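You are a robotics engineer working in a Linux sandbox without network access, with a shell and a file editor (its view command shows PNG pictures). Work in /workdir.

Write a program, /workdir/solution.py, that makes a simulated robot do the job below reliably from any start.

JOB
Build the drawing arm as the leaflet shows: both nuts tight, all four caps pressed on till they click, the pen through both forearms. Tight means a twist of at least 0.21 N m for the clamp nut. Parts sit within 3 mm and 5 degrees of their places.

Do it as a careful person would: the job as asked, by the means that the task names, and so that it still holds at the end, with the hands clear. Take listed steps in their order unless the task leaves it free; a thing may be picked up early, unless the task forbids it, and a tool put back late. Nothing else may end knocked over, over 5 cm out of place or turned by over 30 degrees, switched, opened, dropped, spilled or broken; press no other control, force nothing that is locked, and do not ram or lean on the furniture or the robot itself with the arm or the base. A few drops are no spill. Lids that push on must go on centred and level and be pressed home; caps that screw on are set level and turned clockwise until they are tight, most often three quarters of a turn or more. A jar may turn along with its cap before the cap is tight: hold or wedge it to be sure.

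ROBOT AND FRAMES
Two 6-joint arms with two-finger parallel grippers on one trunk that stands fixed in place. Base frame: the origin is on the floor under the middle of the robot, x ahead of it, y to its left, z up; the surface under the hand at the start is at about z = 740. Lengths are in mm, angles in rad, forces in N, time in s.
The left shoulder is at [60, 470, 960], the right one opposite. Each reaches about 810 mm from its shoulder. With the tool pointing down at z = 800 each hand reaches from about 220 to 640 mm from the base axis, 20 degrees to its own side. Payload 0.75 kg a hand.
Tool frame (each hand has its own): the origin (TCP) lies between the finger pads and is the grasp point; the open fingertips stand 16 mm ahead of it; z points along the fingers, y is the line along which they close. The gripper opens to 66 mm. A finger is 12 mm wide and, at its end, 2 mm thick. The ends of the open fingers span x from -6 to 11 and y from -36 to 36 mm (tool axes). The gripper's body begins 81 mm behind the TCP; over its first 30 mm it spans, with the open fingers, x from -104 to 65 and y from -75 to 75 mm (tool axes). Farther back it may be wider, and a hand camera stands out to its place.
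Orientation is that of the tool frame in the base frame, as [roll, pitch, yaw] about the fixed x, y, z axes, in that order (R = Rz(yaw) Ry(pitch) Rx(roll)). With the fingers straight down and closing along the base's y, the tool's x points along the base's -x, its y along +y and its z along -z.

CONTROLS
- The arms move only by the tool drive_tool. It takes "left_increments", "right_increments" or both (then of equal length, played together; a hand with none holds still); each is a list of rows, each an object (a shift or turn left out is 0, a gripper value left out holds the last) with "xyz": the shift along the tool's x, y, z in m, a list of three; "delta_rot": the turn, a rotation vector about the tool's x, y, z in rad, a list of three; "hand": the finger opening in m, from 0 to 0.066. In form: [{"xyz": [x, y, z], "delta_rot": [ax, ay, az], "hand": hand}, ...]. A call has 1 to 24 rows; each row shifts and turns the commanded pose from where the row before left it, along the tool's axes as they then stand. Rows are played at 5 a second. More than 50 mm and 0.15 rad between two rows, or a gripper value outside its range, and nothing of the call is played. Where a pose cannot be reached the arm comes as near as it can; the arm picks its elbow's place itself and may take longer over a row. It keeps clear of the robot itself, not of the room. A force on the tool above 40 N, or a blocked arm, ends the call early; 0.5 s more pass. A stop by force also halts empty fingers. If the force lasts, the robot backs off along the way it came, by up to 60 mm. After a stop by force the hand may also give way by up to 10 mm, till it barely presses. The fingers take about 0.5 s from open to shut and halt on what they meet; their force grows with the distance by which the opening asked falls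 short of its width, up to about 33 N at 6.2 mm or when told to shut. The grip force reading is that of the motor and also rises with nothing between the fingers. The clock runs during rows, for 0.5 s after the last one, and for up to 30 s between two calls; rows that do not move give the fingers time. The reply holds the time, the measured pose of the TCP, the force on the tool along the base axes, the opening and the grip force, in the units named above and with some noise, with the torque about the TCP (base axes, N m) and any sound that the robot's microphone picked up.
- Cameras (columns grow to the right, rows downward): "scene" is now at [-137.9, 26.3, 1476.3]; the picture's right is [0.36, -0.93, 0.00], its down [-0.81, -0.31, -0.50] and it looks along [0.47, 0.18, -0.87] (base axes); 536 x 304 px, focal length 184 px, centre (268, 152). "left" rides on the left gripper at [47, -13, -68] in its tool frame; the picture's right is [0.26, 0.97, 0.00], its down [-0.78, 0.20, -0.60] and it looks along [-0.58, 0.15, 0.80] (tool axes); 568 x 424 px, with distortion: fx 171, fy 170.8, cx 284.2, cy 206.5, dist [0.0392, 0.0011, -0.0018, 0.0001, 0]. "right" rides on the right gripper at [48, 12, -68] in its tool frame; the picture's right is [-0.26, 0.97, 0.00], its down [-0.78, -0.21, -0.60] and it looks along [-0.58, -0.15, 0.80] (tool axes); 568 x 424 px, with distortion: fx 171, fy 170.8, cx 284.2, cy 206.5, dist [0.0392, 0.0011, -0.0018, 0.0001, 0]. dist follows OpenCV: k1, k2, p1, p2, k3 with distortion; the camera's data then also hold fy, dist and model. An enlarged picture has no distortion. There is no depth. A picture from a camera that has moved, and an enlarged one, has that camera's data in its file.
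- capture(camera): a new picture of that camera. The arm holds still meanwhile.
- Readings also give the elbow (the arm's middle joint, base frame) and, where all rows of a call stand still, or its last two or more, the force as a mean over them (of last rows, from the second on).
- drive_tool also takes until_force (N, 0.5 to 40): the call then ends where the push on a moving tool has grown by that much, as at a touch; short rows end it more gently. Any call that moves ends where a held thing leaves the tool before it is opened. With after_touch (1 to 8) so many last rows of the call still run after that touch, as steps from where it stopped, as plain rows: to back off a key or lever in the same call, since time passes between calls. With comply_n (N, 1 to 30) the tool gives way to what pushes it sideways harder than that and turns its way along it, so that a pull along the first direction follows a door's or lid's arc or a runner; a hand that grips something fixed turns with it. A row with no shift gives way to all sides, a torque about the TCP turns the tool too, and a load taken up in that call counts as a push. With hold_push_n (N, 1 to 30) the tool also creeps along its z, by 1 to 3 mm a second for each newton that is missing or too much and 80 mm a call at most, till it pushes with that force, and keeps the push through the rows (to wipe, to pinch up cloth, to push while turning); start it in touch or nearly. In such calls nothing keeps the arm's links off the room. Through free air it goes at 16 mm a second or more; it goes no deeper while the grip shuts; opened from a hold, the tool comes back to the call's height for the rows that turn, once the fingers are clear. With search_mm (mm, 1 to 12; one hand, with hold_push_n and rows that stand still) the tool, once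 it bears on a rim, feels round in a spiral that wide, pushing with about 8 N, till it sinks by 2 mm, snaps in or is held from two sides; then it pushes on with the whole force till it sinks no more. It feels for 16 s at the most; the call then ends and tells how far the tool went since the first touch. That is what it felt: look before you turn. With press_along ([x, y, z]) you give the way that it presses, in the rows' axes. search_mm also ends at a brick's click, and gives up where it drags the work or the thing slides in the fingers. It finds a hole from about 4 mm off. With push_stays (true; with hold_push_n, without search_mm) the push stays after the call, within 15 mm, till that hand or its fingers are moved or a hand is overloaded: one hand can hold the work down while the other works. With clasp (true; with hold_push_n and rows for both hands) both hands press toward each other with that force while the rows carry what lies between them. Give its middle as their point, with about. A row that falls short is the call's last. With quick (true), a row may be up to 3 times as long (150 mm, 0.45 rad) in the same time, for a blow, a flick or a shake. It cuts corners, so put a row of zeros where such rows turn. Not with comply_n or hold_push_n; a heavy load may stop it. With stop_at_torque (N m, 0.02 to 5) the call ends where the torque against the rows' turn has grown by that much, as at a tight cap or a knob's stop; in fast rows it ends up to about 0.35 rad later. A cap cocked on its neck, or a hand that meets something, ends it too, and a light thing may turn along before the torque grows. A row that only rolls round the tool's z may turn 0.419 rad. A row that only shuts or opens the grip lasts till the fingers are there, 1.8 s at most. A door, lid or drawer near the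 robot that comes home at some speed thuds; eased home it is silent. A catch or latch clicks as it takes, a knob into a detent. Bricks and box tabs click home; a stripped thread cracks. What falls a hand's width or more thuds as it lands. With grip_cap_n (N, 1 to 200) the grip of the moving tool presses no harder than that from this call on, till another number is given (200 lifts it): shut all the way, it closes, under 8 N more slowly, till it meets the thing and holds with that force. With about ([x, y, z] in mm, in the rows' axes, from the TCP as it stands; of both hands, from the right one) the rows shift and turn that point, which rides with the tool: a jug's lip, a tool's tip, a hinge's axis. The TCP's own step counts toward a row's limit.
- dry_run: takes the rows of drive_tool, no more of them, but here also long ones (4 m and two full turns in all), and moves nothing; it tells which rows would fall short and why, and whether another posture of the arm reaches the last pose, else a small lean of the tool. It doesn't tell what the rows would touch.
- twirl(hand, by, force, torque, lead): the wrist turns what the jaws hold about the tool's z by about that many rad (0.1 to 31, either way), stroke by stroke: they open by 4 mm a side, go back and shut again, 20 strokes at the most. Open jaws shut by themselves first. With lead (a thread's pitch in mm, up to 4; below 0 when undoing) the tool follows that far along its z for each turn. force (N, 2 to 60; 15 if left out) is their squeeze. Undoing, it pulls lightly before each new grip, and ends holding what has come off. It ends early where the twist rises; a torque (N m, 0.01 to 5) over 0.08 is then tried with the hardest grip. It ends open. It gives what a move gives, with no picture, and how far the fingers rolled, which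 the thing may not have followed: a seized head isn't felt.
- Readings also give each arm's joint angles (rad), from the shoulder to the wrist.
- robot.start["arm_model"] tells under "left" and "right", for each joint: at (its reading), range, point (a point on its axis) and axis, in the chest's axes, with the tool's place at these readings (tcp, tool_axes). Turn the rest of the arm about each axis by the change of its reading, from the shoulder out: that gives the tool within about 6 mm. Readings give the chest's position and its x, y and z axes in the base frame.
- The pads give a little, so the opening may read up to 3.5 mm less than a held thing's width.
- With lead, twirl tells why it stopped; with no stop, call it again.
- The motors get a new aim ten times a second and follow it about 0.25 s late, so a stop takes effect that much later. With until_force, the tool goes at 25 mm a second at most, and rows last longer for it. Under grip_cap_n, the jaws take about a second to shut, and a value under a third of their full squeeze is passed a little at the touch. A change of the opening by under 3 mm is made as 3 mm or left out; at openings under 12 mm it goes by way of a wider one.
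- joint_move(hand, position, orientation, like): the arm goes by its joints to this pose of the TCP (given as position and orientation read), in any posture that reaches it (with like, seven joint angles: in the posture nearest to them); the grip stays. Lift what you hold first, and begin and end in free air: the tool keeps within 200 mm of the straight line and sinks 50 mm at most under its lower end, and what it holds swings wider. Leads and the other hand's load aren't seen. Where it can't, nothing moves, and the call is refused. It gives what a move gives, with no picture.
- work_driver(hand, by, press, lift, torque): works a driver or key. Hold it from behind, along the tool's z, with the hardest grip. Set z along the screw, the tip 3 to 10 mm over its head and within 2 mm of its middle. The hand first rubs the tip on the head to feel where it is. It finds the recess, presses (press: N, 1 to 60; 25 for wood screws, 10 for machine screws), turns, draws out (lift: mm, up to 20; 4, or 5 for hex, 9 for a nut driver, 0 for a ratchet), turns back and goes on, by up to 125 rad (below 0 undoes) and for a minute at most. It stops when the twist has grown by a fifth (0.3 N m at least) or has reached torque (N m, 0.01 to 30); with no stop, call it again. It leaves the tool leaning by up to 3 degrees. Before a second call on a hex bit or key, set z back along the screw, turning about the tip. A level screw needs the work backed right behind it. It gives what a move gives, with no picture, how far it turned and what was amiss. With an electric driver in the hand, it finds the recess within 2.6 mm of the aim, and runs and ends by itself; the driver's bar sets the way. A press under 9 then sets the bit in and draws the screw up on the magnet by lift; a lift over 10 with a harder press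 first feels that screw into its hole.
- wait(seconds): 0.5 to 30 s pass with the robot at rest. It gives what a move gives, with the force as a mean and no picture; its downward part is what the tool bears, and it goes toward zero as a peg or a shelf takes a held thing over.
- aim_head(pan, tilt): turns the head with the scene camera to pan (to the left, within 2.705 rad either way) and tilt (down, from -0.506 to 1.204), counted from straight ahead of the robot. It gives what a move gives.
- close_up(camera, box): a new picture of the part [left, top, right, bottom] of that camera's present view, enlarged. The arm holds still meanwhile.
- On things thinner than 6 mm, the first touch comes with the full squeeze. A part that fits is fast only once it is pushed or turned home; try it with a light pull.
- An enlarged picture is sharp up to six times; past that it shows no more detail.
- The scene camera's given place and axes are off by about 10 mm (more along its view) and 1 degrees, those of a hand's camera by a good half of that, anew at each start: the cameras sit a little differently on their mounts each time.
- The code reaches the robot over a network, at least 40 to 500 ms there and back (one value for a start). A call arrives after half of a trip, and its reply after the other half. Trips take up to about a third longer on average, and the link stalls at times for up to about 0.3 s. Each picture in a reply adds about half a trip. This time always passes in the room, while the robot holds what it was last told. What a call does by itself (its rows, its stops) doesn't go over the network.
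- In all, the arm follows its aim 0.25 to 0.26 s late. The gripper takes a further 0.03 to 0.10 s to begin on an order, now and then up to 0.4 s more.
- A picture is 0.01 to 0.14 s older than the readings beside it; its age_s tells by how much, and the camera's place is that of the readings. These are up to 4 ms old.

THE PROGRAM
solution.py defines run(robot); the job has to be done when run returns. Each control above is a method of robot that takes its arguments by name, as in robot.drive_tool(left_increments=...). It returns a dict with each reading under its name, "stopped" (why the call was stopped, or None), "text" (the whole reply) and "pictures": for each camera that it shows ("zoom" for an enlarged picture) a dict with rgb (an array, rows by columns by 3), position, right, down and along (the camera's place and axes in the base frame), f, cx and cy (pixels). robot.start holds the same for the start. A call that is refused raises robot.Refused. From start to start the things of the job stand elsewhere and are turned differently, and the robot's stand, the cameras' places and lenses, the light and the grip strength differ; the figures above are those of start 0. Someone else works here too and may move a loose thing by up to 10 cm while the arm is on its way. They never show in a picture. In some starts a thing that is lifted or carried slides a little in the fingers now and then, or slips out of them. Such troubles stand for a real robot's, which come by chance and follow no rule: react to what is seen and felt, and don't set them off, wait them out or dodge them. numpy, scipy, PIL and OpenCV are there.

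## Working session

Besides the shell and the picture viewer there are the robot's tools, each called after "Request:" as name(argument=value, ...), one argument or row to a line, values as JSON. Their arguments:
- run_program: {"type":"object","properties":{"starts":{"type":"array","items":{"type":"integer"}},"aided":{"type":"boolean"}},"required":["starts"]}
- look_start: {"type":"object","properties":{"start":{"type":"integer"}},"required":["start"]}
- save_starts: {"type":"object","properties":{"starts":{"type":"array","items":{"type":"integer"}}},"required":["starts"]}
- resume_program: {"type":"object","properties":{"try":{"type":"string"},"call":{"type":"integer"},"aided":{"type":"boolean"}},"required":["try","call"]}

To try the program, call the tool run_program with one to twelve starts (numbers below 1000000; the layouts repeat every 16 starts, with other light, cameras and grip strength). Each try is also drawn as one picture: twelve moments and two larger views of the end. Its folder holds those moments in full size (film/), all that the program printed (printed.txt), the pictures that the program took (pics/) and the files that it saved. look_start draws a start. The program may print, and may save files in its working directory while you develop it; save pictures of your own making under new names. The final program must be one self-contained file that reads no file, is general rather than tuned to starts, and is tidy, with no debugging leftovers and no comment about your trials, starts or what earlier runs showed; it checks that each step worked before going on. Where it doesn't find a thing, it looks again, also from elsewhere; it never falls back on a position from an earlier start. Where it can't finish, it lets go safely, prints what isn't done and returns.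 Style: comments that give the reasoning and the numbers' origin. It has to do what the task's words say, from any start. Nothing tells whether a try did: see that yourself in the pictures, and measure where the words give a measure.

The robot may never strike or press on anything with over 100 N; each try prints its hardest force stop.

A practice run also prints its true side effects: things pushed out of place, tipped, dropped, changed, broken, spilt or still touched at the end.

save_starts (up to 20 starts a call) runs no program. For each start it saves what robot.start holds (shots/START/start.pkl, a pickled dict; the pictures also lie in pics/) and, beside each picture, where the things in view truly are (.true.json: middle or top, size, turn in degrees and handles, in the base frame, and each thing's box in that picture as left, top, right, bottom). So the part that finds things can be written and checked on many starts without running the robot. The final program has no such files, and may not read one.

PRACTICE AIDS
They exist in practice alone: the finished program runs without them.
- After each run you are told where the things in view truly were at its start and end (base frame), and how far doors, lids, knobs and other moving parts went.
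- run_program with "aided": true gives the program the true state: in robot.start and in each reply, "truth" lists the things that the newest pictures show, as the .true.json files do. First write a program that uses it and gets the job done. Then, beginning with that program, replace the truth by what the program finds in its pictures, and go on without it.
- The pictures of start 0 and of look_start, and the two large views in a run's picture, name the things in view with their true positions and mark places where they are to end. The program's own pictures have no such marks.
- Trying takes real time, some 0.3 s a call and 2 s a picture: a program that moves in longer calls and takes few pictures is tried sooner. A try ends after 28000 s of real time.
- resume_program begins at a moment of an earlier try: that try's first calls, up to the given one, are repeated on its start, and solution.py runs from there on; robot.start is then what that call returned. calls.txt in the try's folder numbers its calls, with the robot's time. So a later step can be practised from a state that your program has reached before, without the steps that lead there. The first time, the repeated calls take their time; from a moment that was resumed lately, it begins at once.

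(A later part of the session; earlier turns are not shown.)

```bash
cd /workdir && cat src/i_build.py
```

```text
# ----------------------------------------------------------------------------------------------
# Building: the leaflet's steps, and how each part is brought to its seat.
# ----------------------------------------------------------------------------------------------

CAPS = (SHAFT_CAP, ELBOW_CAP)
PITCH = 1.25   # of the studs' thread, from how far a nut sinks in a turn
TIGHT = 0.37   # N m as read: the job's 0.21, the joint's friction, and a third to spare
STROKE = 5.8   # rad, nearly all that the last joint has


class Step:
    """One part's place: its pose on the part that carries it (None: the base).

    entry: how high over that place the two first meet. home: how high the part stops when merely let down.
    """

    def __init__(self, name, kind, carrier, pose, entry, home=0.0):
        self.name, self.kind, self.carrier, self.pose, self.entry, self.home = name, kind, carrier, pose, entry, home
        self.part = None


def leaflet():
    """The steps in the leaflet's order. Heights follow from the parts' sizes."""
    sides = (('left', 1), ('right', -1))
    servos = [Step(f'{name} servo', SERVO, None, flat(*POCKET * [1, k], 10), 12) for name, k in sides]
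    slate = Step('slate', SLATE, None, flat(SLATE_X, 0, 10, np.pi / 2), 4)
    bar = Step('clamp bar', BAR, None, flat(STUD[0], 0, 46, np.pi / 2), 23)
    nuts = [Step(f'{name} nut', NUT, None, flat(*STUD * [1, k], 54), 15, 7.5) for name, k in sides]
    left, right = uppers = [Step(f'{name} upper arm', UPPER_ARM, servo, flat(SHAFT_X, 0, 38, k * rad(135)), 22)
                            for (name, k), servo in zip(sides, servos)]
    shaft_caps = [Step(f'{name} shaft cap', SHAFT_CAP, servo, flat(SHAFT_X, 0, 52), 8, 2.5) for (name, _), servo in zip(sides, servos)]
    layers = [Step('right ring', RING, right, flat(UPPER, 0, 8), 28), Step('footed forearm', FOOTED, left, flat(UPPER, 0, 8), 28),
              Step('left ring', RING, left, flat(UPPER, 0, 18), 18), Step('plain forearm', PLAIN, right, flat(UPPER, 0, 18), 18)]
    elbow_caps = [Step(f'{name} elbow cap', ELBOW_CAP, upper, flat(UPPER, 0, 28), 8, -0.5) for (name, _), upper in zip(sides, uppers)]
    pen = Step('pen', PEN, layers[3], flat(FORE, 0, -50), 60)
    return servos + [slate, bar] + nuts + uppers + shaft_caps + layers + elbow_caps + [pen]


class Builder(Bench):
    def __init__(self, robot):
        super().__init__(robot)
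        self.steps = leaflet()
        self.done = set()
        self.tasks = [('bring the base within reach', self.bring_base_near, None)]
        nuts = [step for step in self.steps if step.kind is NUT]
        for step in self.steps:
            self.tasks.append((f'fit the {step.name}', self.fit_part, step))
            if step.kind is SHAFT_CAP:
                self.tasks.append((f'press the {step.name} home', self.press_again, step))
            if step in nuts:
                self.tasks.append((f'run the {step.name} down', self.run_down, step))
            if step is nuts[-1]:  # both are down before either is tightened, so that the bar lies level
                self.tasks += [(f'tighten the {nut.name}', self.tighten, nut) for nut in nuts[::-1]]

    def built(self, kind):
        return [step.part for step in self.steps if step.kind is kind and step.part]

    def unseat(self, step):
        step.part.seated, step.part = False, None
        self.done -= {name for name, _, other in self.tasks if other is step}

    def seat(self, step):
        """Where a step's part belongs, as things stand: straight under the point where it enters."""
        pose = (step.carrier.part.pose if step.carrier else self.world.base) @ step.pose
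        place, yaw = at(pose, step.entry * Z) - step.entry * Z, yaw_of(pose)
        if step.kind in (FOOTED, PLAIN):
            # The forearms meet where the circles round the two elbows cross, on the slate's side.
            left, right = (at(upper.pose, [UPPER, 0, 18]) for upper in self.built(UPPER_ARM))
            meeting = (left + right) / 2 + cross(Z, unit(left - right)) * math.sqrt(FORE ** 2 - norm(left - right) ** 2 / 4)
            yaw = angle_about(Z, X, meeting - place)
        if step.carrier and step.carrier.kind is UPPER_ARM:
            # An upper arm droops by a degree or two on its shaft, more under a touch, and its pin leans with it.
            return frame(place) @ turn(cross(Z, pose[:3, 2]) + rad(0.5) * pose[:3, 1]) @ turn(Z * yaw)
        return flat(*place, yaw)

    # ------------------------------------------------------------------------------ making room

    def bring_base_near(self, _):
        """Slides the base to where both hands reach all of it, as far as the mat and the stands allow."""
        world, (x, y) = self.world, self.world.mat[:2, 3]
        goal = flat(np.clip(402, x - 120, x), np.clip(0, y - 85, y + 87), MAT, yaw_of(world.mat))
        way = [moved(world.base, gap(world.base, goal) * share) for share in np.linspace(0, 1, 9)]

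        def swept(points, margin):
            return np.any([(np.abs(at(inv(pose), points)[:, :2]) < np.array([117.5, 100]) + margin + 12).all(1) for pose in way], 0)

        for part in world.loose():
            if not part.kind.stand and swept(at(part.pose, part.shape.corners), 0).any():
                move = self.fetch(part, lambda: plan_stopover(self.arms, world, part, [], swept)[1])
                self.put_down(move.arm, move.put.pose, move.put.opening)
                part.pose = move.stopover
        self.drag_base(goal)

    def drag_base(self, goal):
        """Grips the base across a pocket and slides it slowly."""
        world, choices = self.world, []
        for arm, lean, yaw in itertools.product(self.arms, rad(np.arange(-45, 46, 5)), (0, np.pi)):
            hold = flat(POCKET[0] - 12, arm.sign * POCKET[1], 18, yaw) @ turn(Y * lean) @ DOWN @ frame(-PAD)
            choices.append((stance_cost(arm, world.base @ hold) + stance_cost(arm, goal @ hold), arm, hold))
        cost, arm, hold = min(choices, key=score_of)
        if cost == np.inf:
            raise Trouble('the base is out of reach')
        self.travel(arm, shift(z=60) @ world.base @ hold, opening=42, rest=2)
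        self.measure_base(arm)
        arm.settle(shift(z=16) @ world.base @ hold, 2)
        arm.descend(world.base @ hold)
        arm.grip(0)
        arm.glide(goal @ hold, step=5, rest=2)
        pose = arm.pose @ inv(hold)
        world.move_base(flat(*pose[:2, 3], MAT, yaw_of(pose)))
        self.lift(arm, 60, opening=42, wait=4)
        self.measure_base(arm)

    def measure_base(self, arm):
        self.fit_base([arm.look(at(self.world.base, [POCKET[0], 0, 20])[None], 80)], at(self.world.base, [POCKET[0], 0, 20]))

    def fit_base(self, views, point, load=()):
        """Finds the base, which slides at a touch, anew. It is fitted turning about the point that matters most."""
        world, known, offset = self.world, self.world.base, frame(-point) @ self.world.base
        for reach, yaws in ((8, [0]), (35, np.arange(-7, 8) * 0.04)):
            starts = [frame(point) @ turn(Z * yaw) @ offset for yaw in yaws]
            world.move_base(max((slide(views[0], BASE, start, reach, [*load, *world.riders()]) for start in starts), key=score_of)[1])
            blockers = [*load] + [(part.shape, part.pose, 1.0) for part in world.parts
                                  if norm(part.middle - point) < 170 and not (self.busy.load and self.busy.load[0] is part)]
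            pose, share, _ = fit([(view, BASE, offset, blockers) for view in views], world.base @ inv(offset),
                                 (5, 5, 0.7, 0.004, 0.004, 0.08), (12, 8, 4, 3))
            note('base', views[0], [(BASE, pose @ offset, blockers)], share, gap(known, pose @ offset))
            world.move_base(pose @ offset if share > 0.55 else known)
            if share > 0.55:
                return
        raise Trouble('the base is not where it was')

    # ------------------------------------------------------------------------------ fetching

    def fetch(self, part, plan, needless=lambda: False, lift=14):
        """Looks at a part, plans with what the look showed, and picks it up. Returns the move."""
        move = plan()
        for _ in range(4):
            # Where the far view allows no plan, a close one may.
            arm, tool = (move.arm, move.take.tool) if move else self.vantage(part)
            before = part.pose
            sharp = self.inspect(arm, part, tool)
            if sharp and needless():
                return None
            move = plan()
            if move and sharp and move.arm is arm and norm(at(before, part.kind.middle) - part.middle) < 25:
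                self.take(part, move)
                if lift:
                    self.lift(arm, lift)
                return move
        raise Trouble(f'no way was found to take the {part.kind.name}')

    def vantage(self, part):
        """An arm and a pose of its hand to look at a part from."""
        poses = [frame(part.middle + 25 * Z) @ turn(Z * yaw) @ turn(Y * lean) @ DOWN
                 for yaw in np.arange(12) * np.pi / 6 for lean in (-0.8, -0.4, 0, 0.4, 0.7)]
        return min(itertools.product(self.arms, poses), key=lambda choice: min(stance_cost(*choice), 9 + choice[0].strain(choice[1])))

    def plan_for(self, step, part):
        """The next move for a part: straight to its seat, or to a stopover where that is much the easier."""
        seats = [self.seat(step)]
        move = plan_carry(self.arms, Terrain(self.world, part), part, seats)
        if move is None or move.cost > 2.0:
            cost, stopover = plan_stopover(self.arms, self.world, part, seats)
            if stopover and (move is None or cost - stopover.cost < move.put.cost + move.grasp.cost - 0.5):
                return stopover
        return move

    def choose(self, step):
        """Of the loose parts of a kind, one that is in the way at the seat, or else the one on the seat's side."""
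        if not any(part.kind is step.kind for part in self.world.loose()):
            self.search(step.kind)
        place = self.seat(step)[:3, 3]
        side = np.sign(at(inv(self.world.base), place)[1])
        return max((part for part in self.world.loose() if part.kind is step.kind),
                   key=lambda part: side * part.middle[1] + 2000 * (norm((part.middle - place)[:2]) < part.kind.radius + 10))

    def search(self, kind):
        """Looks with the hands' cameras for a part that the head's camera has not found, round the base first."""
        world = self.world
        for x, y in [(60, 70), (60, -70), (-90, 90), (-90, -90), (170, 70), (170, -70),
                     (100, 290), (-110, 290), (100, -290), (-110, -290), (-20, 480), (-20, -480)]:
            spot = Part(kind, world.base @ shift(x, y, 70))
            arm, tool = self.vantage(spot)
            self.travel(arm, arm.raised(tool, MAT + 170), opening=66, rest=2)
            view = arm.look(spot.middle[None] * [1, 1, 0] + MAT * Z, 120)
            others = world.akin(spot)
            found = [identify(view, world, kind, patch) for patch in patches(view, world, kind) if not claimed(view, world, patch, others)]
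            found = [(score, pose) for score, pose in found if score > (0.55 if kind is SERVO else 0.65)]
            note('search', view, [(kind.shape, pose) for _, pose in found], kind.name, [score for score, _ in found])
            if found:
                return world.parts.append(Part(kind, max(found, key=score_of)[1]))
        raise Trouble(f'no {kind.name} is to be seen')

    def fit_part(self, step):
        part = self.choose(step)
        for _ in range(5):
            # A cap is on only once it has clicked; any other part that is found in its place may stay.
            move = self.fetch(part, lambda: self.plan_for(step, part), lambda: step.kind not in CAPS and self.in_place(step, part))
            if move:
                say('move', move.arm.side, move.stopover is None, round(move.cost, 2), 'lean', np.degrees(np.arcsin(move.put.tool[2, 0])), move.grasp.middle, move.take.opening, move.put.opening)
                if move.stopover is not None:
                    self.put_down(move.arm, move.put.pose, move.put.opening)
                    part.pose = move.stopover
                    continue
                self.assemble(step, move)
            part.seated, step.part = True, part
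            self.done.add(f'press the {step.name} home')
            return
        raise Trouble(f'the {part.kind.name} could not be turned the right way')

    # ------------------------------------------------------------------------------ fitting together

    def measure_seat(self, arm, step, views):
        """Fits the base, then the part that carries the seat, each turning about the seat so that it is found best."""
        world, held = self.world, (arm.load or [])[:1]
        load = [(arm.load[0].shape, views[0].tool @ arm.load[1], 1.0)] if arm.load else []
        self.fit_base(views, self.seat(step)[:3, 3] + step.entry * Z, load)
        if step.carrier:
            part = step.carrier.part
            blockers = load + world.blockers(part.middle, part, *held)
            offset = frame(-self.seat(step)[:3, 3] - step.entry * Z) @ part.pose
            start = slide(views[0], part.shape, part.pose, 5, blockers)[1]
            pose, share, _ = fit([(view, part.shape, offset, blockers) for view in views], start @ inv(offset), (2, 2, 0.5, 0.01, 0.01, 0.05))
            note('carrier', views[-1], [(part.shape, pose @ offset, blockers)], share, gap(part.pose, pose @ offset), np.degrees(tilt_of(pose @ offset)))
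            part.pose = pose @ offset

    def aim(self, step, move):
        """Brings the held part near its seat and measures both from there. Returns the tool's pose for seating it."""
        arm, boxy = move.arm, step.kind in (SERVO, SLATE, BAR)
        for _ in range(2):
            seat = self.seat(step)
            joint = at(seat, step.kind.shape.edges[::9, :3] * [1, 1, 0] + step.entry * Z if boxy else
                       [(4 * math.cos(a), 4 * math.sin(a), step.entry - d) for a in np.arange(8) * np.pi / 4 for d in (0, 4, 8)])
            self.travel(arm, self.viewpoint(arm, self.tool_for(arm, step, move), step.entry + 12, joint), rest=3)
            points = np.vstack([joint, at(arm.pose @ arm.load[1], step.kind.shape.corners)])
            near = points if boxy else np.vstack([joint, at(arm.pose @ arm.load[1], [(0, 0, 0), (0, 0, 12)])])
            views = [arm.look(points, 40), arm.look(near, 11)]
            self.measure_load(arm, views[::-1])
            self.measure_seat(arm, step, views)
            if norm(gap(seat, self.seat(step))[:2]) < 9:  # else the seat is outside the closer picture
                break
        tool = self.tool_for(arm, step, move)
        self.check_room(arm, tool)
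        return tool

    def tool_for(self, arm, step, move):
        tools = [self.seat(step) @ alike @ inv(arm.load[1]) for alike in step.kind.alike]
        return min(tools, key=lambda tool: norm(gap(tool, move.put.tool)[3:]))

    def assemble(self, step, move):
        arm = move.arm
        part, snaps = arm.load[0], self.link.count('snap')
        for _ in range(4):
            if self.insert(arm, self.aim(step, move), step.entry, step.home) and (step.kind not in CAPS or self.press(arm, snaps)):
                break
        else:
            raise Trouble(f'the {step.name} does not go on')
        self.release(arm, move.put.opening, 30)
        self.check(arm, step, part)

    def check(self, arm, step, part):
        """Looks whether a part that was just let go sits in its place."""
        views = [arm.look(at(part.pose, part.shape.corners), margin) for margin in (45, 15)]
        self.measure_seat(arm, step, views)
        seat, blockers = self.seat(step), self.world.blockers(part.middle, part)
        # Once free it may have sunk on, so the fit starts both from where it was let go and from its seat.
        starts = [part.pose, min((seat @ shift(z=step.home * (step.kind is NUT)) @ alike for alike in step.kind.alike),
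                                 key=lambda pose: norm(gap(pose, part.pose)[3:]))]
        poses = [refine(views[1:], part.kind, slide(views[1], part.shape, start, 4, blockers)[1], blockers, 2, 0.03) for start in starts]
        score, part.pose = max(((likeness(views[1], part.kind, pose, blockers), pose) for pose in poses), key=score_of)
        note('after', views[1], [(part.shape, part.pose, blockers)], score, part.pose[:3, 3] - seat[:3, 3], np.degrees([tilt_of(part.pose), wrap(yaw_of(part.pose) - yaw_of(seat), 2 * np.pi / part.kind.fold)]))
        if step.kind not in CAPS and not (score > 0.45 and self.in_place(step, part)):
            raise Trouble(f'the {step.name} is not in its place')

    def in_place(self, step, part):
        """Whether a part is on its seat. The fits leave it under a millimetre of play, so one that has missed lies
        far too high or far aside; the limits are the camera's errors. A slate that has missed rests on a 4 mm guide."""
        seat = self.seat(step)
        off = part.pose[:3, 3] - seat[:3, 3]
        yaw = abs(wrap(yaw_of(part.pose) - yaw_of(seat), 2 * np.pi / step.kind.fold)) * (step.kind.fold < 24)
        if step.kind is SLATE and at(part.pose, part.shape.corners)[:, 2].max() > seat[2, 3] + 6 + 2.6:
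            return False
        # A forearm's far hole has to be near enough to the other's for the pen's cone to draw them together.
        return (norm(off[:2]) < (3.5 if step.kind is PEN else 5) and -4 < off[2] < step.home + 3 and tilt_of(part.pose) < rad(6)
                and yaw < rad(2 if step.kind in (FOOTED, PLAIN) else 7))

    def press(self, arm, snaps):
        """Presses the held cap, harder by steps, until it clicks."""
        push, steps = arm.winding(3.5, arm.load[1][:3, 3]), 0
        while steps < 9 and self.link.count('snap') == snaps:
            arm.nudge([push * k / 2 for k in (1, 2)], rest=2)
            steps += 1
            say('press', steps, arm.pose[:3, 3], arm.push, self.link.count('snap') - snaps)
        arm.nudge([-push * steps * k / 2 for k in (1, 2)])
        return self.link.count('snap') > snaps

    def press_again(self, step):
        """Presses a cap that has been levered loose back home, where it sits."""
        part, snaps = step.part, self.link.count('snap')
        self.unseat(step)
        move = self.fetch(part, lambda: plan_move(self.arms, Terrain(self.world, part), part.kind, [part.pose], [part.pose]), lift=0)
        say('loose cap at', part.pose[:3, 3] - self.seat(step)[:3, 3])
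        pressed = self.in_place(step, part) and self.press(move.arm, snaps)
        self.release(move.arm, move.put.opening, 30)
        if not pressed:
            raise Trouble(f'the {step.name} does not click')
        part.seated, step.part = True, part
        self.done.add(f'fit the {step.name}')

    # ------------------------------------------------------------------------------ the nuts

    def over_nut(self, arm, nut):
        """The hand's pose with its axis through a nut, as upright as the arm's reach allows, wound back for a stroke."""
        middle = at(nut.pose, [0, 0, 9])
        outward = unit((middle - arm.chain.shoulder) * [1, 1, 0])
        for lean in rad(np.arange(0, 25, 0.5)):
            pose = frame(middle) @ turn(cross(outward, Z) * lean) @ DOWN @ shift(z=-12 - 10 * lean)
            if arm.chain.stretch(frame(-arm.offset) @ pose) < STRETCH + 3:
                break
        return arm.pose_at(np.r_[arm.angles_for(pose)[:5], -arm.chain.clockwise * STROKE / 2])

    def measure_nut(self, arm, step):
        """How high a nut is over its seat. Its place also tells how the base has crept; after more than a little, that is looked at."""
        part = step.part
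        for again in (True, False):
            view = arm.look(at(part.pose, part.shape.corners), 14)
            blockers = self.world.blockers(part.middle, part)
            starts = [slide(view, part.shape, shift(z=z) @ part.pose, 6)[1] for z in (0, -3)]
            poses = [refine([view], NUT, start, blockers, 4, 0.01, (16, 12, 8, 4, 3)) for start in starts]
            score, pose = max(((likeness(view, NUT, pose, blockers), pose) for pose in poses), key=score_of)
            off = pose[:3, 3] - self.seat(step)[:3, 3]
            note('nut', view, [(part.shape, pose)], score, off, np.degrees(pose[:2, 2]))
            if score > 0.55 and norm(off[:2]) < (2.5 if again else 4) and off[2] < 12:
                self.world.move_base(shift(*off[:2]) @ self.world.base)
                part.pose = flat(*pose[:3, 3])
                return off[2]
            if again:
                self.measure_base(arm)
        self.unseat(step)
        raise Trouble(f'the {step.name} is not on its stud')

    def reach_nut(self, step):
        """Brings the nearer hand round a nut, open and centred. Returns the arm and the nut's height."""
        arm = min(self.arms, key=lambda arm: norm(arm.chain.shoulder - step.part.middle))
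        above = shift(z=18) @ self.over_nut(arm, step.part)
        if self.busy is not arm or norm(gap(arm.pose, above) / [15, 15, 15, 0.2, 0.2, 0.2]) > 1:
            self.travel(arm, above, opening=42, rest=2)
        height = self.measure_nut(arm, step)
        tool = self.over_nut(arm, step.part)
        arm.settle(shift(z=9) @ tool, 1.4, 12 * Z)
        arm.descend(tool, 12 * Z)
        say('reach', arm.miss(tool, 12 * Z)[:3], 'lean', np.degrees(np.arccos(-tool[2, 2])))
        return arm, height

    def leave_nut(self, arm):
        """Opens and rises before rolling back: the hand sags during a stroke, and would sweep the base along."""
        self.lift(arm, 20, opening=42, wait=4, grip_cap_n=200)
        arm.roll(-STROKE / 2 - arm.wrist)

    def run_down(self, step):
        """Turns a nut down stroke by stroke, with a light grip that gives where the two axes differ."""
        for _ in range(14):
            arm, height = self.reach_nut(step)
            arm.grip(0, grip_cap_n=8, rows=6)
            stopped, turned = arm.wind(STROKE, 0.4, 0.1)
            self.leave_nut(arm)
            step.part.pose = shift(z=-PITCH * turned / (2 * np.pi)) @ step.part.pose
            if stopped and height - PITCH * turned / (2 * np.pi) < 1.2:
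                return
        raise Trouble(f'the {step.name} does not go down')

    def tighten(self, step):
        """Turns a nut slowly with the full grip, and then by hairs, until the wrist stands still under the twist."""
        for _ in range(3):
            arm, height = self.reach_nut(step)
            if height > 2:
                break
            arm.grip(0)
            tight = False
            for _ in range(14):
                if tight or arm.wrist > STROKE / 2 - 0.6:
                    break
                if arm.wind(0.45, 0.02, 0.3 - np.clip(arm.torque - 0.05, 0, 0.2))[0]:
                    tight = self.strain_nut(arm)
            self.leave_nut(arm)
            if tight:
                return
        self.done.discard(f'run the {step.name} down')
        raise Trouble(f'the {step.name} is not tight')

    def strain_nut(self, arm):
        """Winds the wrist up like a spring (15 N m / rad) against a nut. Returns whether the nut has borne the twist."""
        for _ in range(5):
            before = arm.wrist
            arm.roll(np.clip((TIGHT + 0.03 - arm.torque) / 15, 0.005, 0.02), 0.007)
            say('strain', arm.torque, np.degrees(arm.wrist - before))
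            if arm.torque > TIGHT:
                return True
        return False

    # ------------------------------------------------------------------------------ the whole job

    def undone(self):
        return [task for task in self.tasks if task[0] not in self.done]

    def recover(self):
        """Frees the hand and takes a fresh look at the table."""
        if self.busy:
            self.world.failed.append(self.busy.pose)
            self.free_hand(self.busy)
        self.survey()

    def build(self):
        failures, muddled = collections.Counter(), False
        while self.undone() and max(failures.values(), default=0) < 5:
            (name, work, step), pops = self.undone()[0], self.link.count('pop')
            try:
                if muddled:
                    self.recover()
                muddled = False
                say('TASK', name)
                work(step)
                self.done.add(name)
                checkpoint(self, name)
            except Trouble as trouble:
                say('TROUBLE', name + ':', trouble, loud=True)
                failures[name] += 1
                muddled = True
            if self.link.count('pop') > pops and step and step.carrier and step.carrier.kind is UPPER_ARM:
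                # A push on an elbow's pin has levered the cap on that arm's shaft loose.
                self.done.discard(f'press the {step.carrier.name.split()[0]} shaft cap home')
```

```bash
cd /workdir && cat src/g_plan.py && cat t/dbg.py t/main1.py
```

```text
# ----------------------------------------------------------------------------------------------
# Planning. The hand comes straight down on everything, so a map of heights tells where it fits.
# ----------------------------------------------------------------------------------------------

MOST_LEAN = rad(53)  # of the hand from the vertical


class Terrain:
    """The height of what stands on the table, in cells of 1 mm."""

    CORNER = np.array([100.0, -800.0])

    def __init__(self, world, *without):
        self.heights, self.grown = np.full((1500, 760), TABLE, np.float32), {}
        self.failed = world.failed
        pieces = [at(pose, piece) for shape, pose in [(MAT_SHAPE, world.mat)] + world.solids(*without)
                  for piece in shape.pieces]
        pieces.append(at(world.mat, LEAFLET))
        for piece in sorted(pieces, key=lambda piece: piece[:, 2].max()):
            outline = cv2.convexHull(np.round((piece[:, :2] - self.CORNER) * 8).astype(np.int32))
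            cv2.fillConvexPoly(self.heights, outline, float(piece[:, 2].max()), shift=3)

    def under(self, points, margin):
        """The greatest height within a margin of each point."""
        if margin not in self.grown:
            self.grown[margin] = cv2.dilate(self.heights, cv2.getStructuringElement(cv2.MORPH_ELLIPSE, (2 * margin + 1,) * 2))
        u, v = np.clip(np.round(points[:, :2] - self.CORNER).astype(int), 0, [759, 1499]).T
        return self.grown[margin][v, u]

    def room(self, points, margin):
        return float((points[:, 2] - self.under(points, margin)).min())

    def misgivings(self, tool, width):
        """The cost of a narrow place for the fingers, and of a pose like one that has failed before."""
        narrow = self.room(at(tool, finger_points(round(width))), 5) < 0
        return 0.5 * narrow + sum(norm(gap(tool, other) / [25, 25, 25, 0.4, 0.4, 0.4]) < 1 for other in self.failed)

    def opening_for(self, tool, width):
        """The widest useful opening with which the hand fits round something here, or None."""
        if self.room(at(tool, PALM_POINTS), 7) > 4 and self.room(at(tool, finger_points(round(width))), 1) > 0.9:
            for spare in (16, 11, 7):
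                opening = min(round(width + spare), 66)
                if self.room(at(tool, finger_points(opening)), 2) > 0.9:
                    return opening
        return None


@functools.lru_cache(None)
def finger_points(opening):
    return fingers_shape(opening).edges[:, :3]


Grasp = collections.namedtuple('Grasp', 'tool middle width cost')  # tool and middle in the part's frame
Stance = collections.namedtuple('Stance', 'cost tool opening pose')  # the hand's pose, and the part's with it
Move = collections.namedtuple('Move', 'cost arm grasp take put stopover', defaults=[None])  # stopover: how it then lies


@functools.lru_cache(None)
def grasps_of(kind):
    """Every way to hold a part: at each of its grips, from all round the line of closing, more or less deep."""
    found, points = [], kind.shape.edges[:, :3]
    for (middle, line, width, cost), angle, back in itertools.product(kind.grips, np.arange(72) * np.pi / 36, (0, 1.6, 3.2)):
        approach = turn(line * angle)[:3, :3] @ -Z
        for closing in (line, -line):
            axes = np.array([cross(closing, approach), closing, approach]).T
            # A nut is held on the axis that the hand turns about, and as upright as can be.
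            tool = frame(middle - axes @ (PAD * [kind is not NUT, 1, 1] + [0, 0, back]), axes)
            local = at(inv(tool), points)
            if not fingers_shape(round(width + 1.4)).holds(local, 0) and not PALM.holds(local, 4):
                found.append(Grasp(tool, np.array(middle, float), width, cost + 0.12 * back + 6 * (kind is NUT) * abs(wrap(angle))))
    return found


def near_trunk(tool):
    """Whether the robot would hold the hand back from its own body; the bounds are from dry runs."""
    if tool[0, 3] > 420:
        return False
    x, _, z = at(tool, PALM_POINTS).T
    return bool((x < np.where(z < 838, 210, 176)).any())


def stance_cost(arm, tool):
    """How awkward a pose of the hand is, or infinity where it is out of reach."""
    lean = math.acos(min(-tool[2, 2], 1))
    if lean > MOST_LEAN or abs(tool[2, 1]) > 0.3:
        return np.inf
    strain = arm.strain(tool)
    if strain >= 1 or near_trunk(tool):
        return np.inf
    # The camera measures best across its line of sight, so that line should be steep.
    slant = math.acos(-unit(tool[:3, :3] @ (PAD - arm.mount[:3, 3]))[2])
    return 0.7 * strain ** 2 + 0.8 * strain ** 4 + 0.7 * lean ** 2 + max(slant - 0.5, 0) ** 2 + 2 * abs(tool[2, 1])


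def options(arm, grasp, poses):
    costs = ((stance_cost(arm, pose @ grasp.tool), pose) for pose in poses)
    return sorted((option for option in costs if option[0] < np.inf), key=lambda option: option[0])


def best_stance(terrain, grasp, choices):
    """The cheapest of the options at which the hand fits; room to open wide is worth something."""
    best = None
    for cost, pose in choices:
        if best and cost >= best.cost:
            break
        opening = terrain.opening_for(pose @ grasp.tool, grasp.width)
        if opening:
            cost += 0.04 * (min(grasp.width + 16, 66) - opening) + terrain.misgivings(pose @ grasp.tool, grasp.width)
            if not best or cost < best.cost:
                best = Stance(cost, pose @ grasp.tool, opening, pose)
    return best


def plan_move(arms, terrain, kind, starts, goals):
    """The cheapest way for one hand to carry a part from one of these poses to one of those, or None."""
    starts, goals = ([pose @ alike for pose in poses for alike in kind.alike] for poses in (starts, goals))
    ups = [np.unique(np.round([pose[2, :3] for pose in poses], 2), axis=0) for poses in (starts, goals)]
    candidates = []
    for grasp in grasps_of(kind):
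        if all((-up @ grasp.tool[:3, 2]).max() > math.cos(MOST_LEAN) for up in ups):
            for arm in arms:
                takes = options(arm, grasp, starts)
                puts = takes and options(arm, grasp, goals)
                if puts:
                    candidates.append((grasp.cost + takes[0][0] + puts[0][0], arm, grasp, takes, puts))
    best = None
    for least, arm, grasp, takes, puts in sorted(candidates, key=lambda candidate: candidate[0]):
        if best and least >= best.cost:
            break
        take = best_stance(terrain, grasp, takes)
        put = take and best_stance(terrain, grasp, puts)
        if put and (not best or grasp.cost + take.cost + put.cost < best.cost):
            best = Move(grasp.cost + take.cost + put.cost, arm, grasp, take, put)
    return best


def plan_carry(arms, terrain, part, goals):
    """A move for a part as it lies. At the arm's full reach a long part is taken askew; it rolls square in the grip."""
    move = plan_move(arms, terrain, part.kind, [part.pose], goals)
    if move is None and part.kind.fold < 24:
        axis = frame([0, 0, part.kind.grips[0][0][2]])
        rolled = [part.pose @ axis @ turn(X * roll) @ inv(axis) for roll in (-0.22, -0.16, -0.1, 0.1, 0.16, 0.22)]
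        move = plan_move(arms, terrain, part.kind, rolled, goals)
    return move


def free_spots(arms, world, terrain, part, keep_out, reach):
    """Level places with so many mm of room all round, the handiest for both arms first."""
    grid = np.array([(x, y, 0.0) for x in range(265, 600, 15) for y in range(-405, 406, 15)])
    grid[:, 2] = world.level(grid)
    rim = [world.level(grid + reach * turn(Z * k * np.pi / 4)[:3, 0]) == grid[:, 2] for k in range(8)]
    safe = [world.in_bounds(spot - 50 * X) for spot in grid]  # well back from the table's edge
    grid = grid[np.all(rim, 0) & safe & (grid[:, 2] <= MAT + 10) & (terrain.under(grid, reach) < grid[:, 2] + 1) & ~keep_out(grid, reach)]
    far = np.max([np.linalg.norm(grid - arm.chain.shoulder, axis=1) for arm in arms], 0)
    spots = []
    for spot in grid[np.argsort(far + 0.3 * np.linalg.norm(grid - part.middle, axis=1))]:
        if all(norm(spot - other) > 50 for other in spots):
            spots.append(spot)
    return spots[:12]


def nowhere(points, margin):
    return np.zeros(len(points), bool)


def plan_stopover(arms, world, part, seats, keep_out=nowhere):
    """A move that puts a part down more upright, or where a hand can take it on to its seat: (cost of both, move)."""
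    kind, terrain, best = part.kind, Terrain(world, part), (np.inf, None)
    spots = free_spots(arms, world, terrain, part, keep_out, min(int(kind.radius) + 16, 34))

    def lies_free(pose):
        points = at(pose, kind.shape.edges[::3, :3])
        level = world.level(points, 4)
        return np.ptp(np.r_[level, world.level(points, -4)]) == 0 and terrain.under(points, 8).max() < level[0] + 1 and not keep_out(points, 8).any()

    def places(rest):
        """For each spot, the poses in which the part may lie there in this way, and those to let it go in.

        A small part that is being turned over is let go 0.2 rad short of it and falls the rest, which spares the hand some lean.
        """
        axis = cross(part.pose[2, :3], rest[2, :3])
        short = rest @ turn(0.2 * unit(axis)) if norm(axis) > 0.8 and not kind.stand else rest
        yaws = np.arange(0, 2 * np.pi / (kind.fold if abs(short[2, 2]) > 0.99 else 1), np.pi / 6)
        if kind in STAND_DEPTH and rest is UPRIGHT:
            return [[(world.stands[kind] @ turn(Z * yaw),) * 2 for yaw in yaws if abs(wrap(yaw)) < 0.6]] if kind in world.stands else []
        pairs = [[(kind.lying(rest, *spot, yaw), kind.lying(short, *spot, yaw)) for yaw in yaws] for spot in spots
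                 if rest is not OVER or norm(spot - part.middle) > 40]
        return list(filter(None, ([pair for pair in choices if lies_free(pair[0])] for choices in pairs)))

    def onward(pose):
        """The cost of the rest of the way: to the seat, or at least to an upright stopover."""
        move = seats and plan_move(arms, terrain, kind, [pose], seats)
        if move or abs(pose[2, 2]) > 0.9:
            return move.cost if move else 8.0
        move = plan_move(arms, terrain, kind, [pose], [pose for pose, _ in sum(upright[:2], [])][::3])
        return move.cost + 3 if move else 12.0

    # One grip turns a part by a quarter turn at most, and only where the hand has room to lean both ways.
    # So a part that is upside down, or lies awkwardly, goes onto its side, or to a handier place, first.
    upright = places(UPRIGHT)
    for rest in sorted(kind.rests, key=tilt_of):
        for count, pairs in enumerate(upright if rest is UPRIGHT else places(rest)):
            if count >= 2 and best[0] < 8 or count >= 5:
                break
            for pose, goal in pairs:
                move = plan_carry(arms, terrain, part, [goal])
                if move and move.cost < best[0]:
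                    best = min(best, (move.cost + onward(pose), move._replace(stopover=pose)), key=score_of)
        if best[1]:
            break
    return best
import pickle, time, sys, os, traceback
np.set_printoptions(suppress=True,linewidth=200,precision=2)
def tw(p): return twist(p)*[1,1,1,57.3,57.3,57.3]
_call=Link.call
T0=time.time(); LIMIT=[1300,45]; OWN=[0]; CALLS=[0]; NOTES=[0]; LOGF=open('log.txt','w'); VERBOSE=[True]
def _counted(self,name,**a):
    CALLS[0]+=1; OWN[0]+=1
    if OWN[0]>LIMIT[0] or time.time()-T0>60*LIMIT[1]: raise SystemError('guard: out of calls or time')
    r=_call(self,name,**a)
    if r.get('heard'): say('HEARD',r['heard'])
    return r
Link.call=_counted
def heard(r): return str(r.get('heard') or '')
def fmt(a):
    if isinstance(a,np.ndarray) and a.shape==(6,): a=a*[1,1,1,57.3,57.3,57.3]
    if isinstance(a,(np.ndarray,list)): return '['+' '.join(f'{x:.1f}' for x in np.ravel(a))+']'
    return f'{a:.2f}' if isinstance(a,float) else str(a)
def say(*a,loud=False):
    line=f'{CALLS[0]} '+' '.join(fmt(x) for x in a); LOGF.write(line+'\n'); LOGF.flush()
    if loud: print(line)
def note(tag,view,items,*a):
    NOTES[0]+=1; im=view.rgb[...,::-1].copy()
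    for it in items:
        _,px,n,o=edge_samples(view,it[0],it[1],it[2] if len(it)>2 else ())
        for p,oo in zip(px,o): cv2.circle(im,(int(round(p[0])),int(round(p[1]))),0 if len(px)>500 else 1,(255,0,255) if oo else (0,0,255),-1)
    name=f'n{CALLS[0]:04d}_{tag}'; cv2.imwrite(name+'.jpg',cv2.rotate(im,cv2.ROTATE_180)); say(tag,*a)
class Fake:
    def __init__(s,start): s.start=start
def checkpoint(b,name):
    w=b.world
    S=dict(start={k:v for k,v in b.start0.items()},reply={k:v for k,v in b.link.reply.items() if k!='pictures'},calls=CALLS[0],
      arms=[{**{k:getattr(a,k) for k in('foot','mount','zero','bias','idle_pushes','aim','gain')},'load':a.load and (w.parts.index(a.load[0]),a.load[1])} for a in b.arms],
      bench={k:getattr(b,k) for k in('lens','eye','gain')},busy=b.busy and b.busy.side,base=w.base,mat=w.mat,
      parts=[(p.kind.name,p.pose,p.seated) for p in w.parts],stands=[(k.name,p) for k,p in w.stands.items()],
      done=b.done,steps=[(s.part and w.parts.index(s.part),0) for s in b.steps])
    pickle.dump(S,open(f'ck_{CALLS[0]}.pkl','wb')); say('CHECKPOINT',name,'t',round(b.link.reply['clock']),'cpu',round(time.process_time()))
def restore(robot,path):
    S=pickle.load(open(path,'rb')); b=Builder(Fake(S['start'])); b.link.robot=robot; b.start0=S['start']
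    b.link.reply={**S['start'],**S['reply'],**(robot.start if robot else {})}; CALLS[0]=S['calls']; K={k.name:k for k in KINDS}
    w=b.world=World(S['base']); w.mat=S['mat']
    for n,p,s in S['parts']: w.parts.append(Part(K[n],p)); w.parts[-1].seated=s
    w.stands={K[n]:p for n,p in S['stands']}
    for a,d in zip(b.arms,S['arms']):
        for k,v in d.items(): setattr(a,k,v)
        if a.load: a.load=(w.parts[a.load[0]],a.load[1])
        if S['busy']==a.side: b.busy=a
    for k,v in S['bench'].items(): setattr(b,k,v)
    for s,(i,d) in zip(b.steps,S['steps']): s.part=(None if i is None else w.parts[i])
    b.done=set(S.get('done',()))
    return b
def resumed(robot):
    import glob
    if robot.start['clock']>0:
        for f in sorted(glob.glob('/workdir/runs/*/ck_*.pkl'),key=os.path.getmtime)[::-1]:
            r=pickle.load(open(f,'rb'))['reply']
            if abs(r['clock']-robot.start['clock'])<3 and norm(np.array(r['left_position'])-robot.start['left_position'])<3 and norm(np.array(r['right_position'])-robot.start['right_position'])<3:
                print('restored',f,r['clock'],robot.start['clock']); return restore(robot,f)
        raise Exception('no checkpoint')
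REC=[]
_play=Arm.play
def _recorded(self,aims,opening=None,wait=0,**o):
    _play(self,aims,opening,wait,**o); r=self.link.reply
    REC.append((CALLS[0],self.side,self.chain.inverse(self.aim),self.angles,r[self.side+'_contact_force'],r[self.side+'_moment'],r.get(self.side+'_mean force'),bool(self.load)))
Arm.play=_recorded
import atexit; atexit.register(lambda: pickle.dump(REC,open('rec.pkl','wb')))
def run(robot):
    b=resumed(robot)
    try:
        if not b:
            b=Builder(robot); b.start0=dict(robot.start); b.set_up(); checkpoint(b,'set up')
        b.build()
        if b.undone(): b.recover()
        b.park()
    except Exception: traceback.print_exc(limit=-3,file=sys.stdout)
    print('next:',[t[0] for t in b.undone()][:1],'calls',CALLS[0],'cpu',round(time.process_time()),'min',round((time.time()-T0)/60),collections.Counter(b.link.sounds).most_common())
    pickle.dump(REC,open('rec.pkl','wb'))
```

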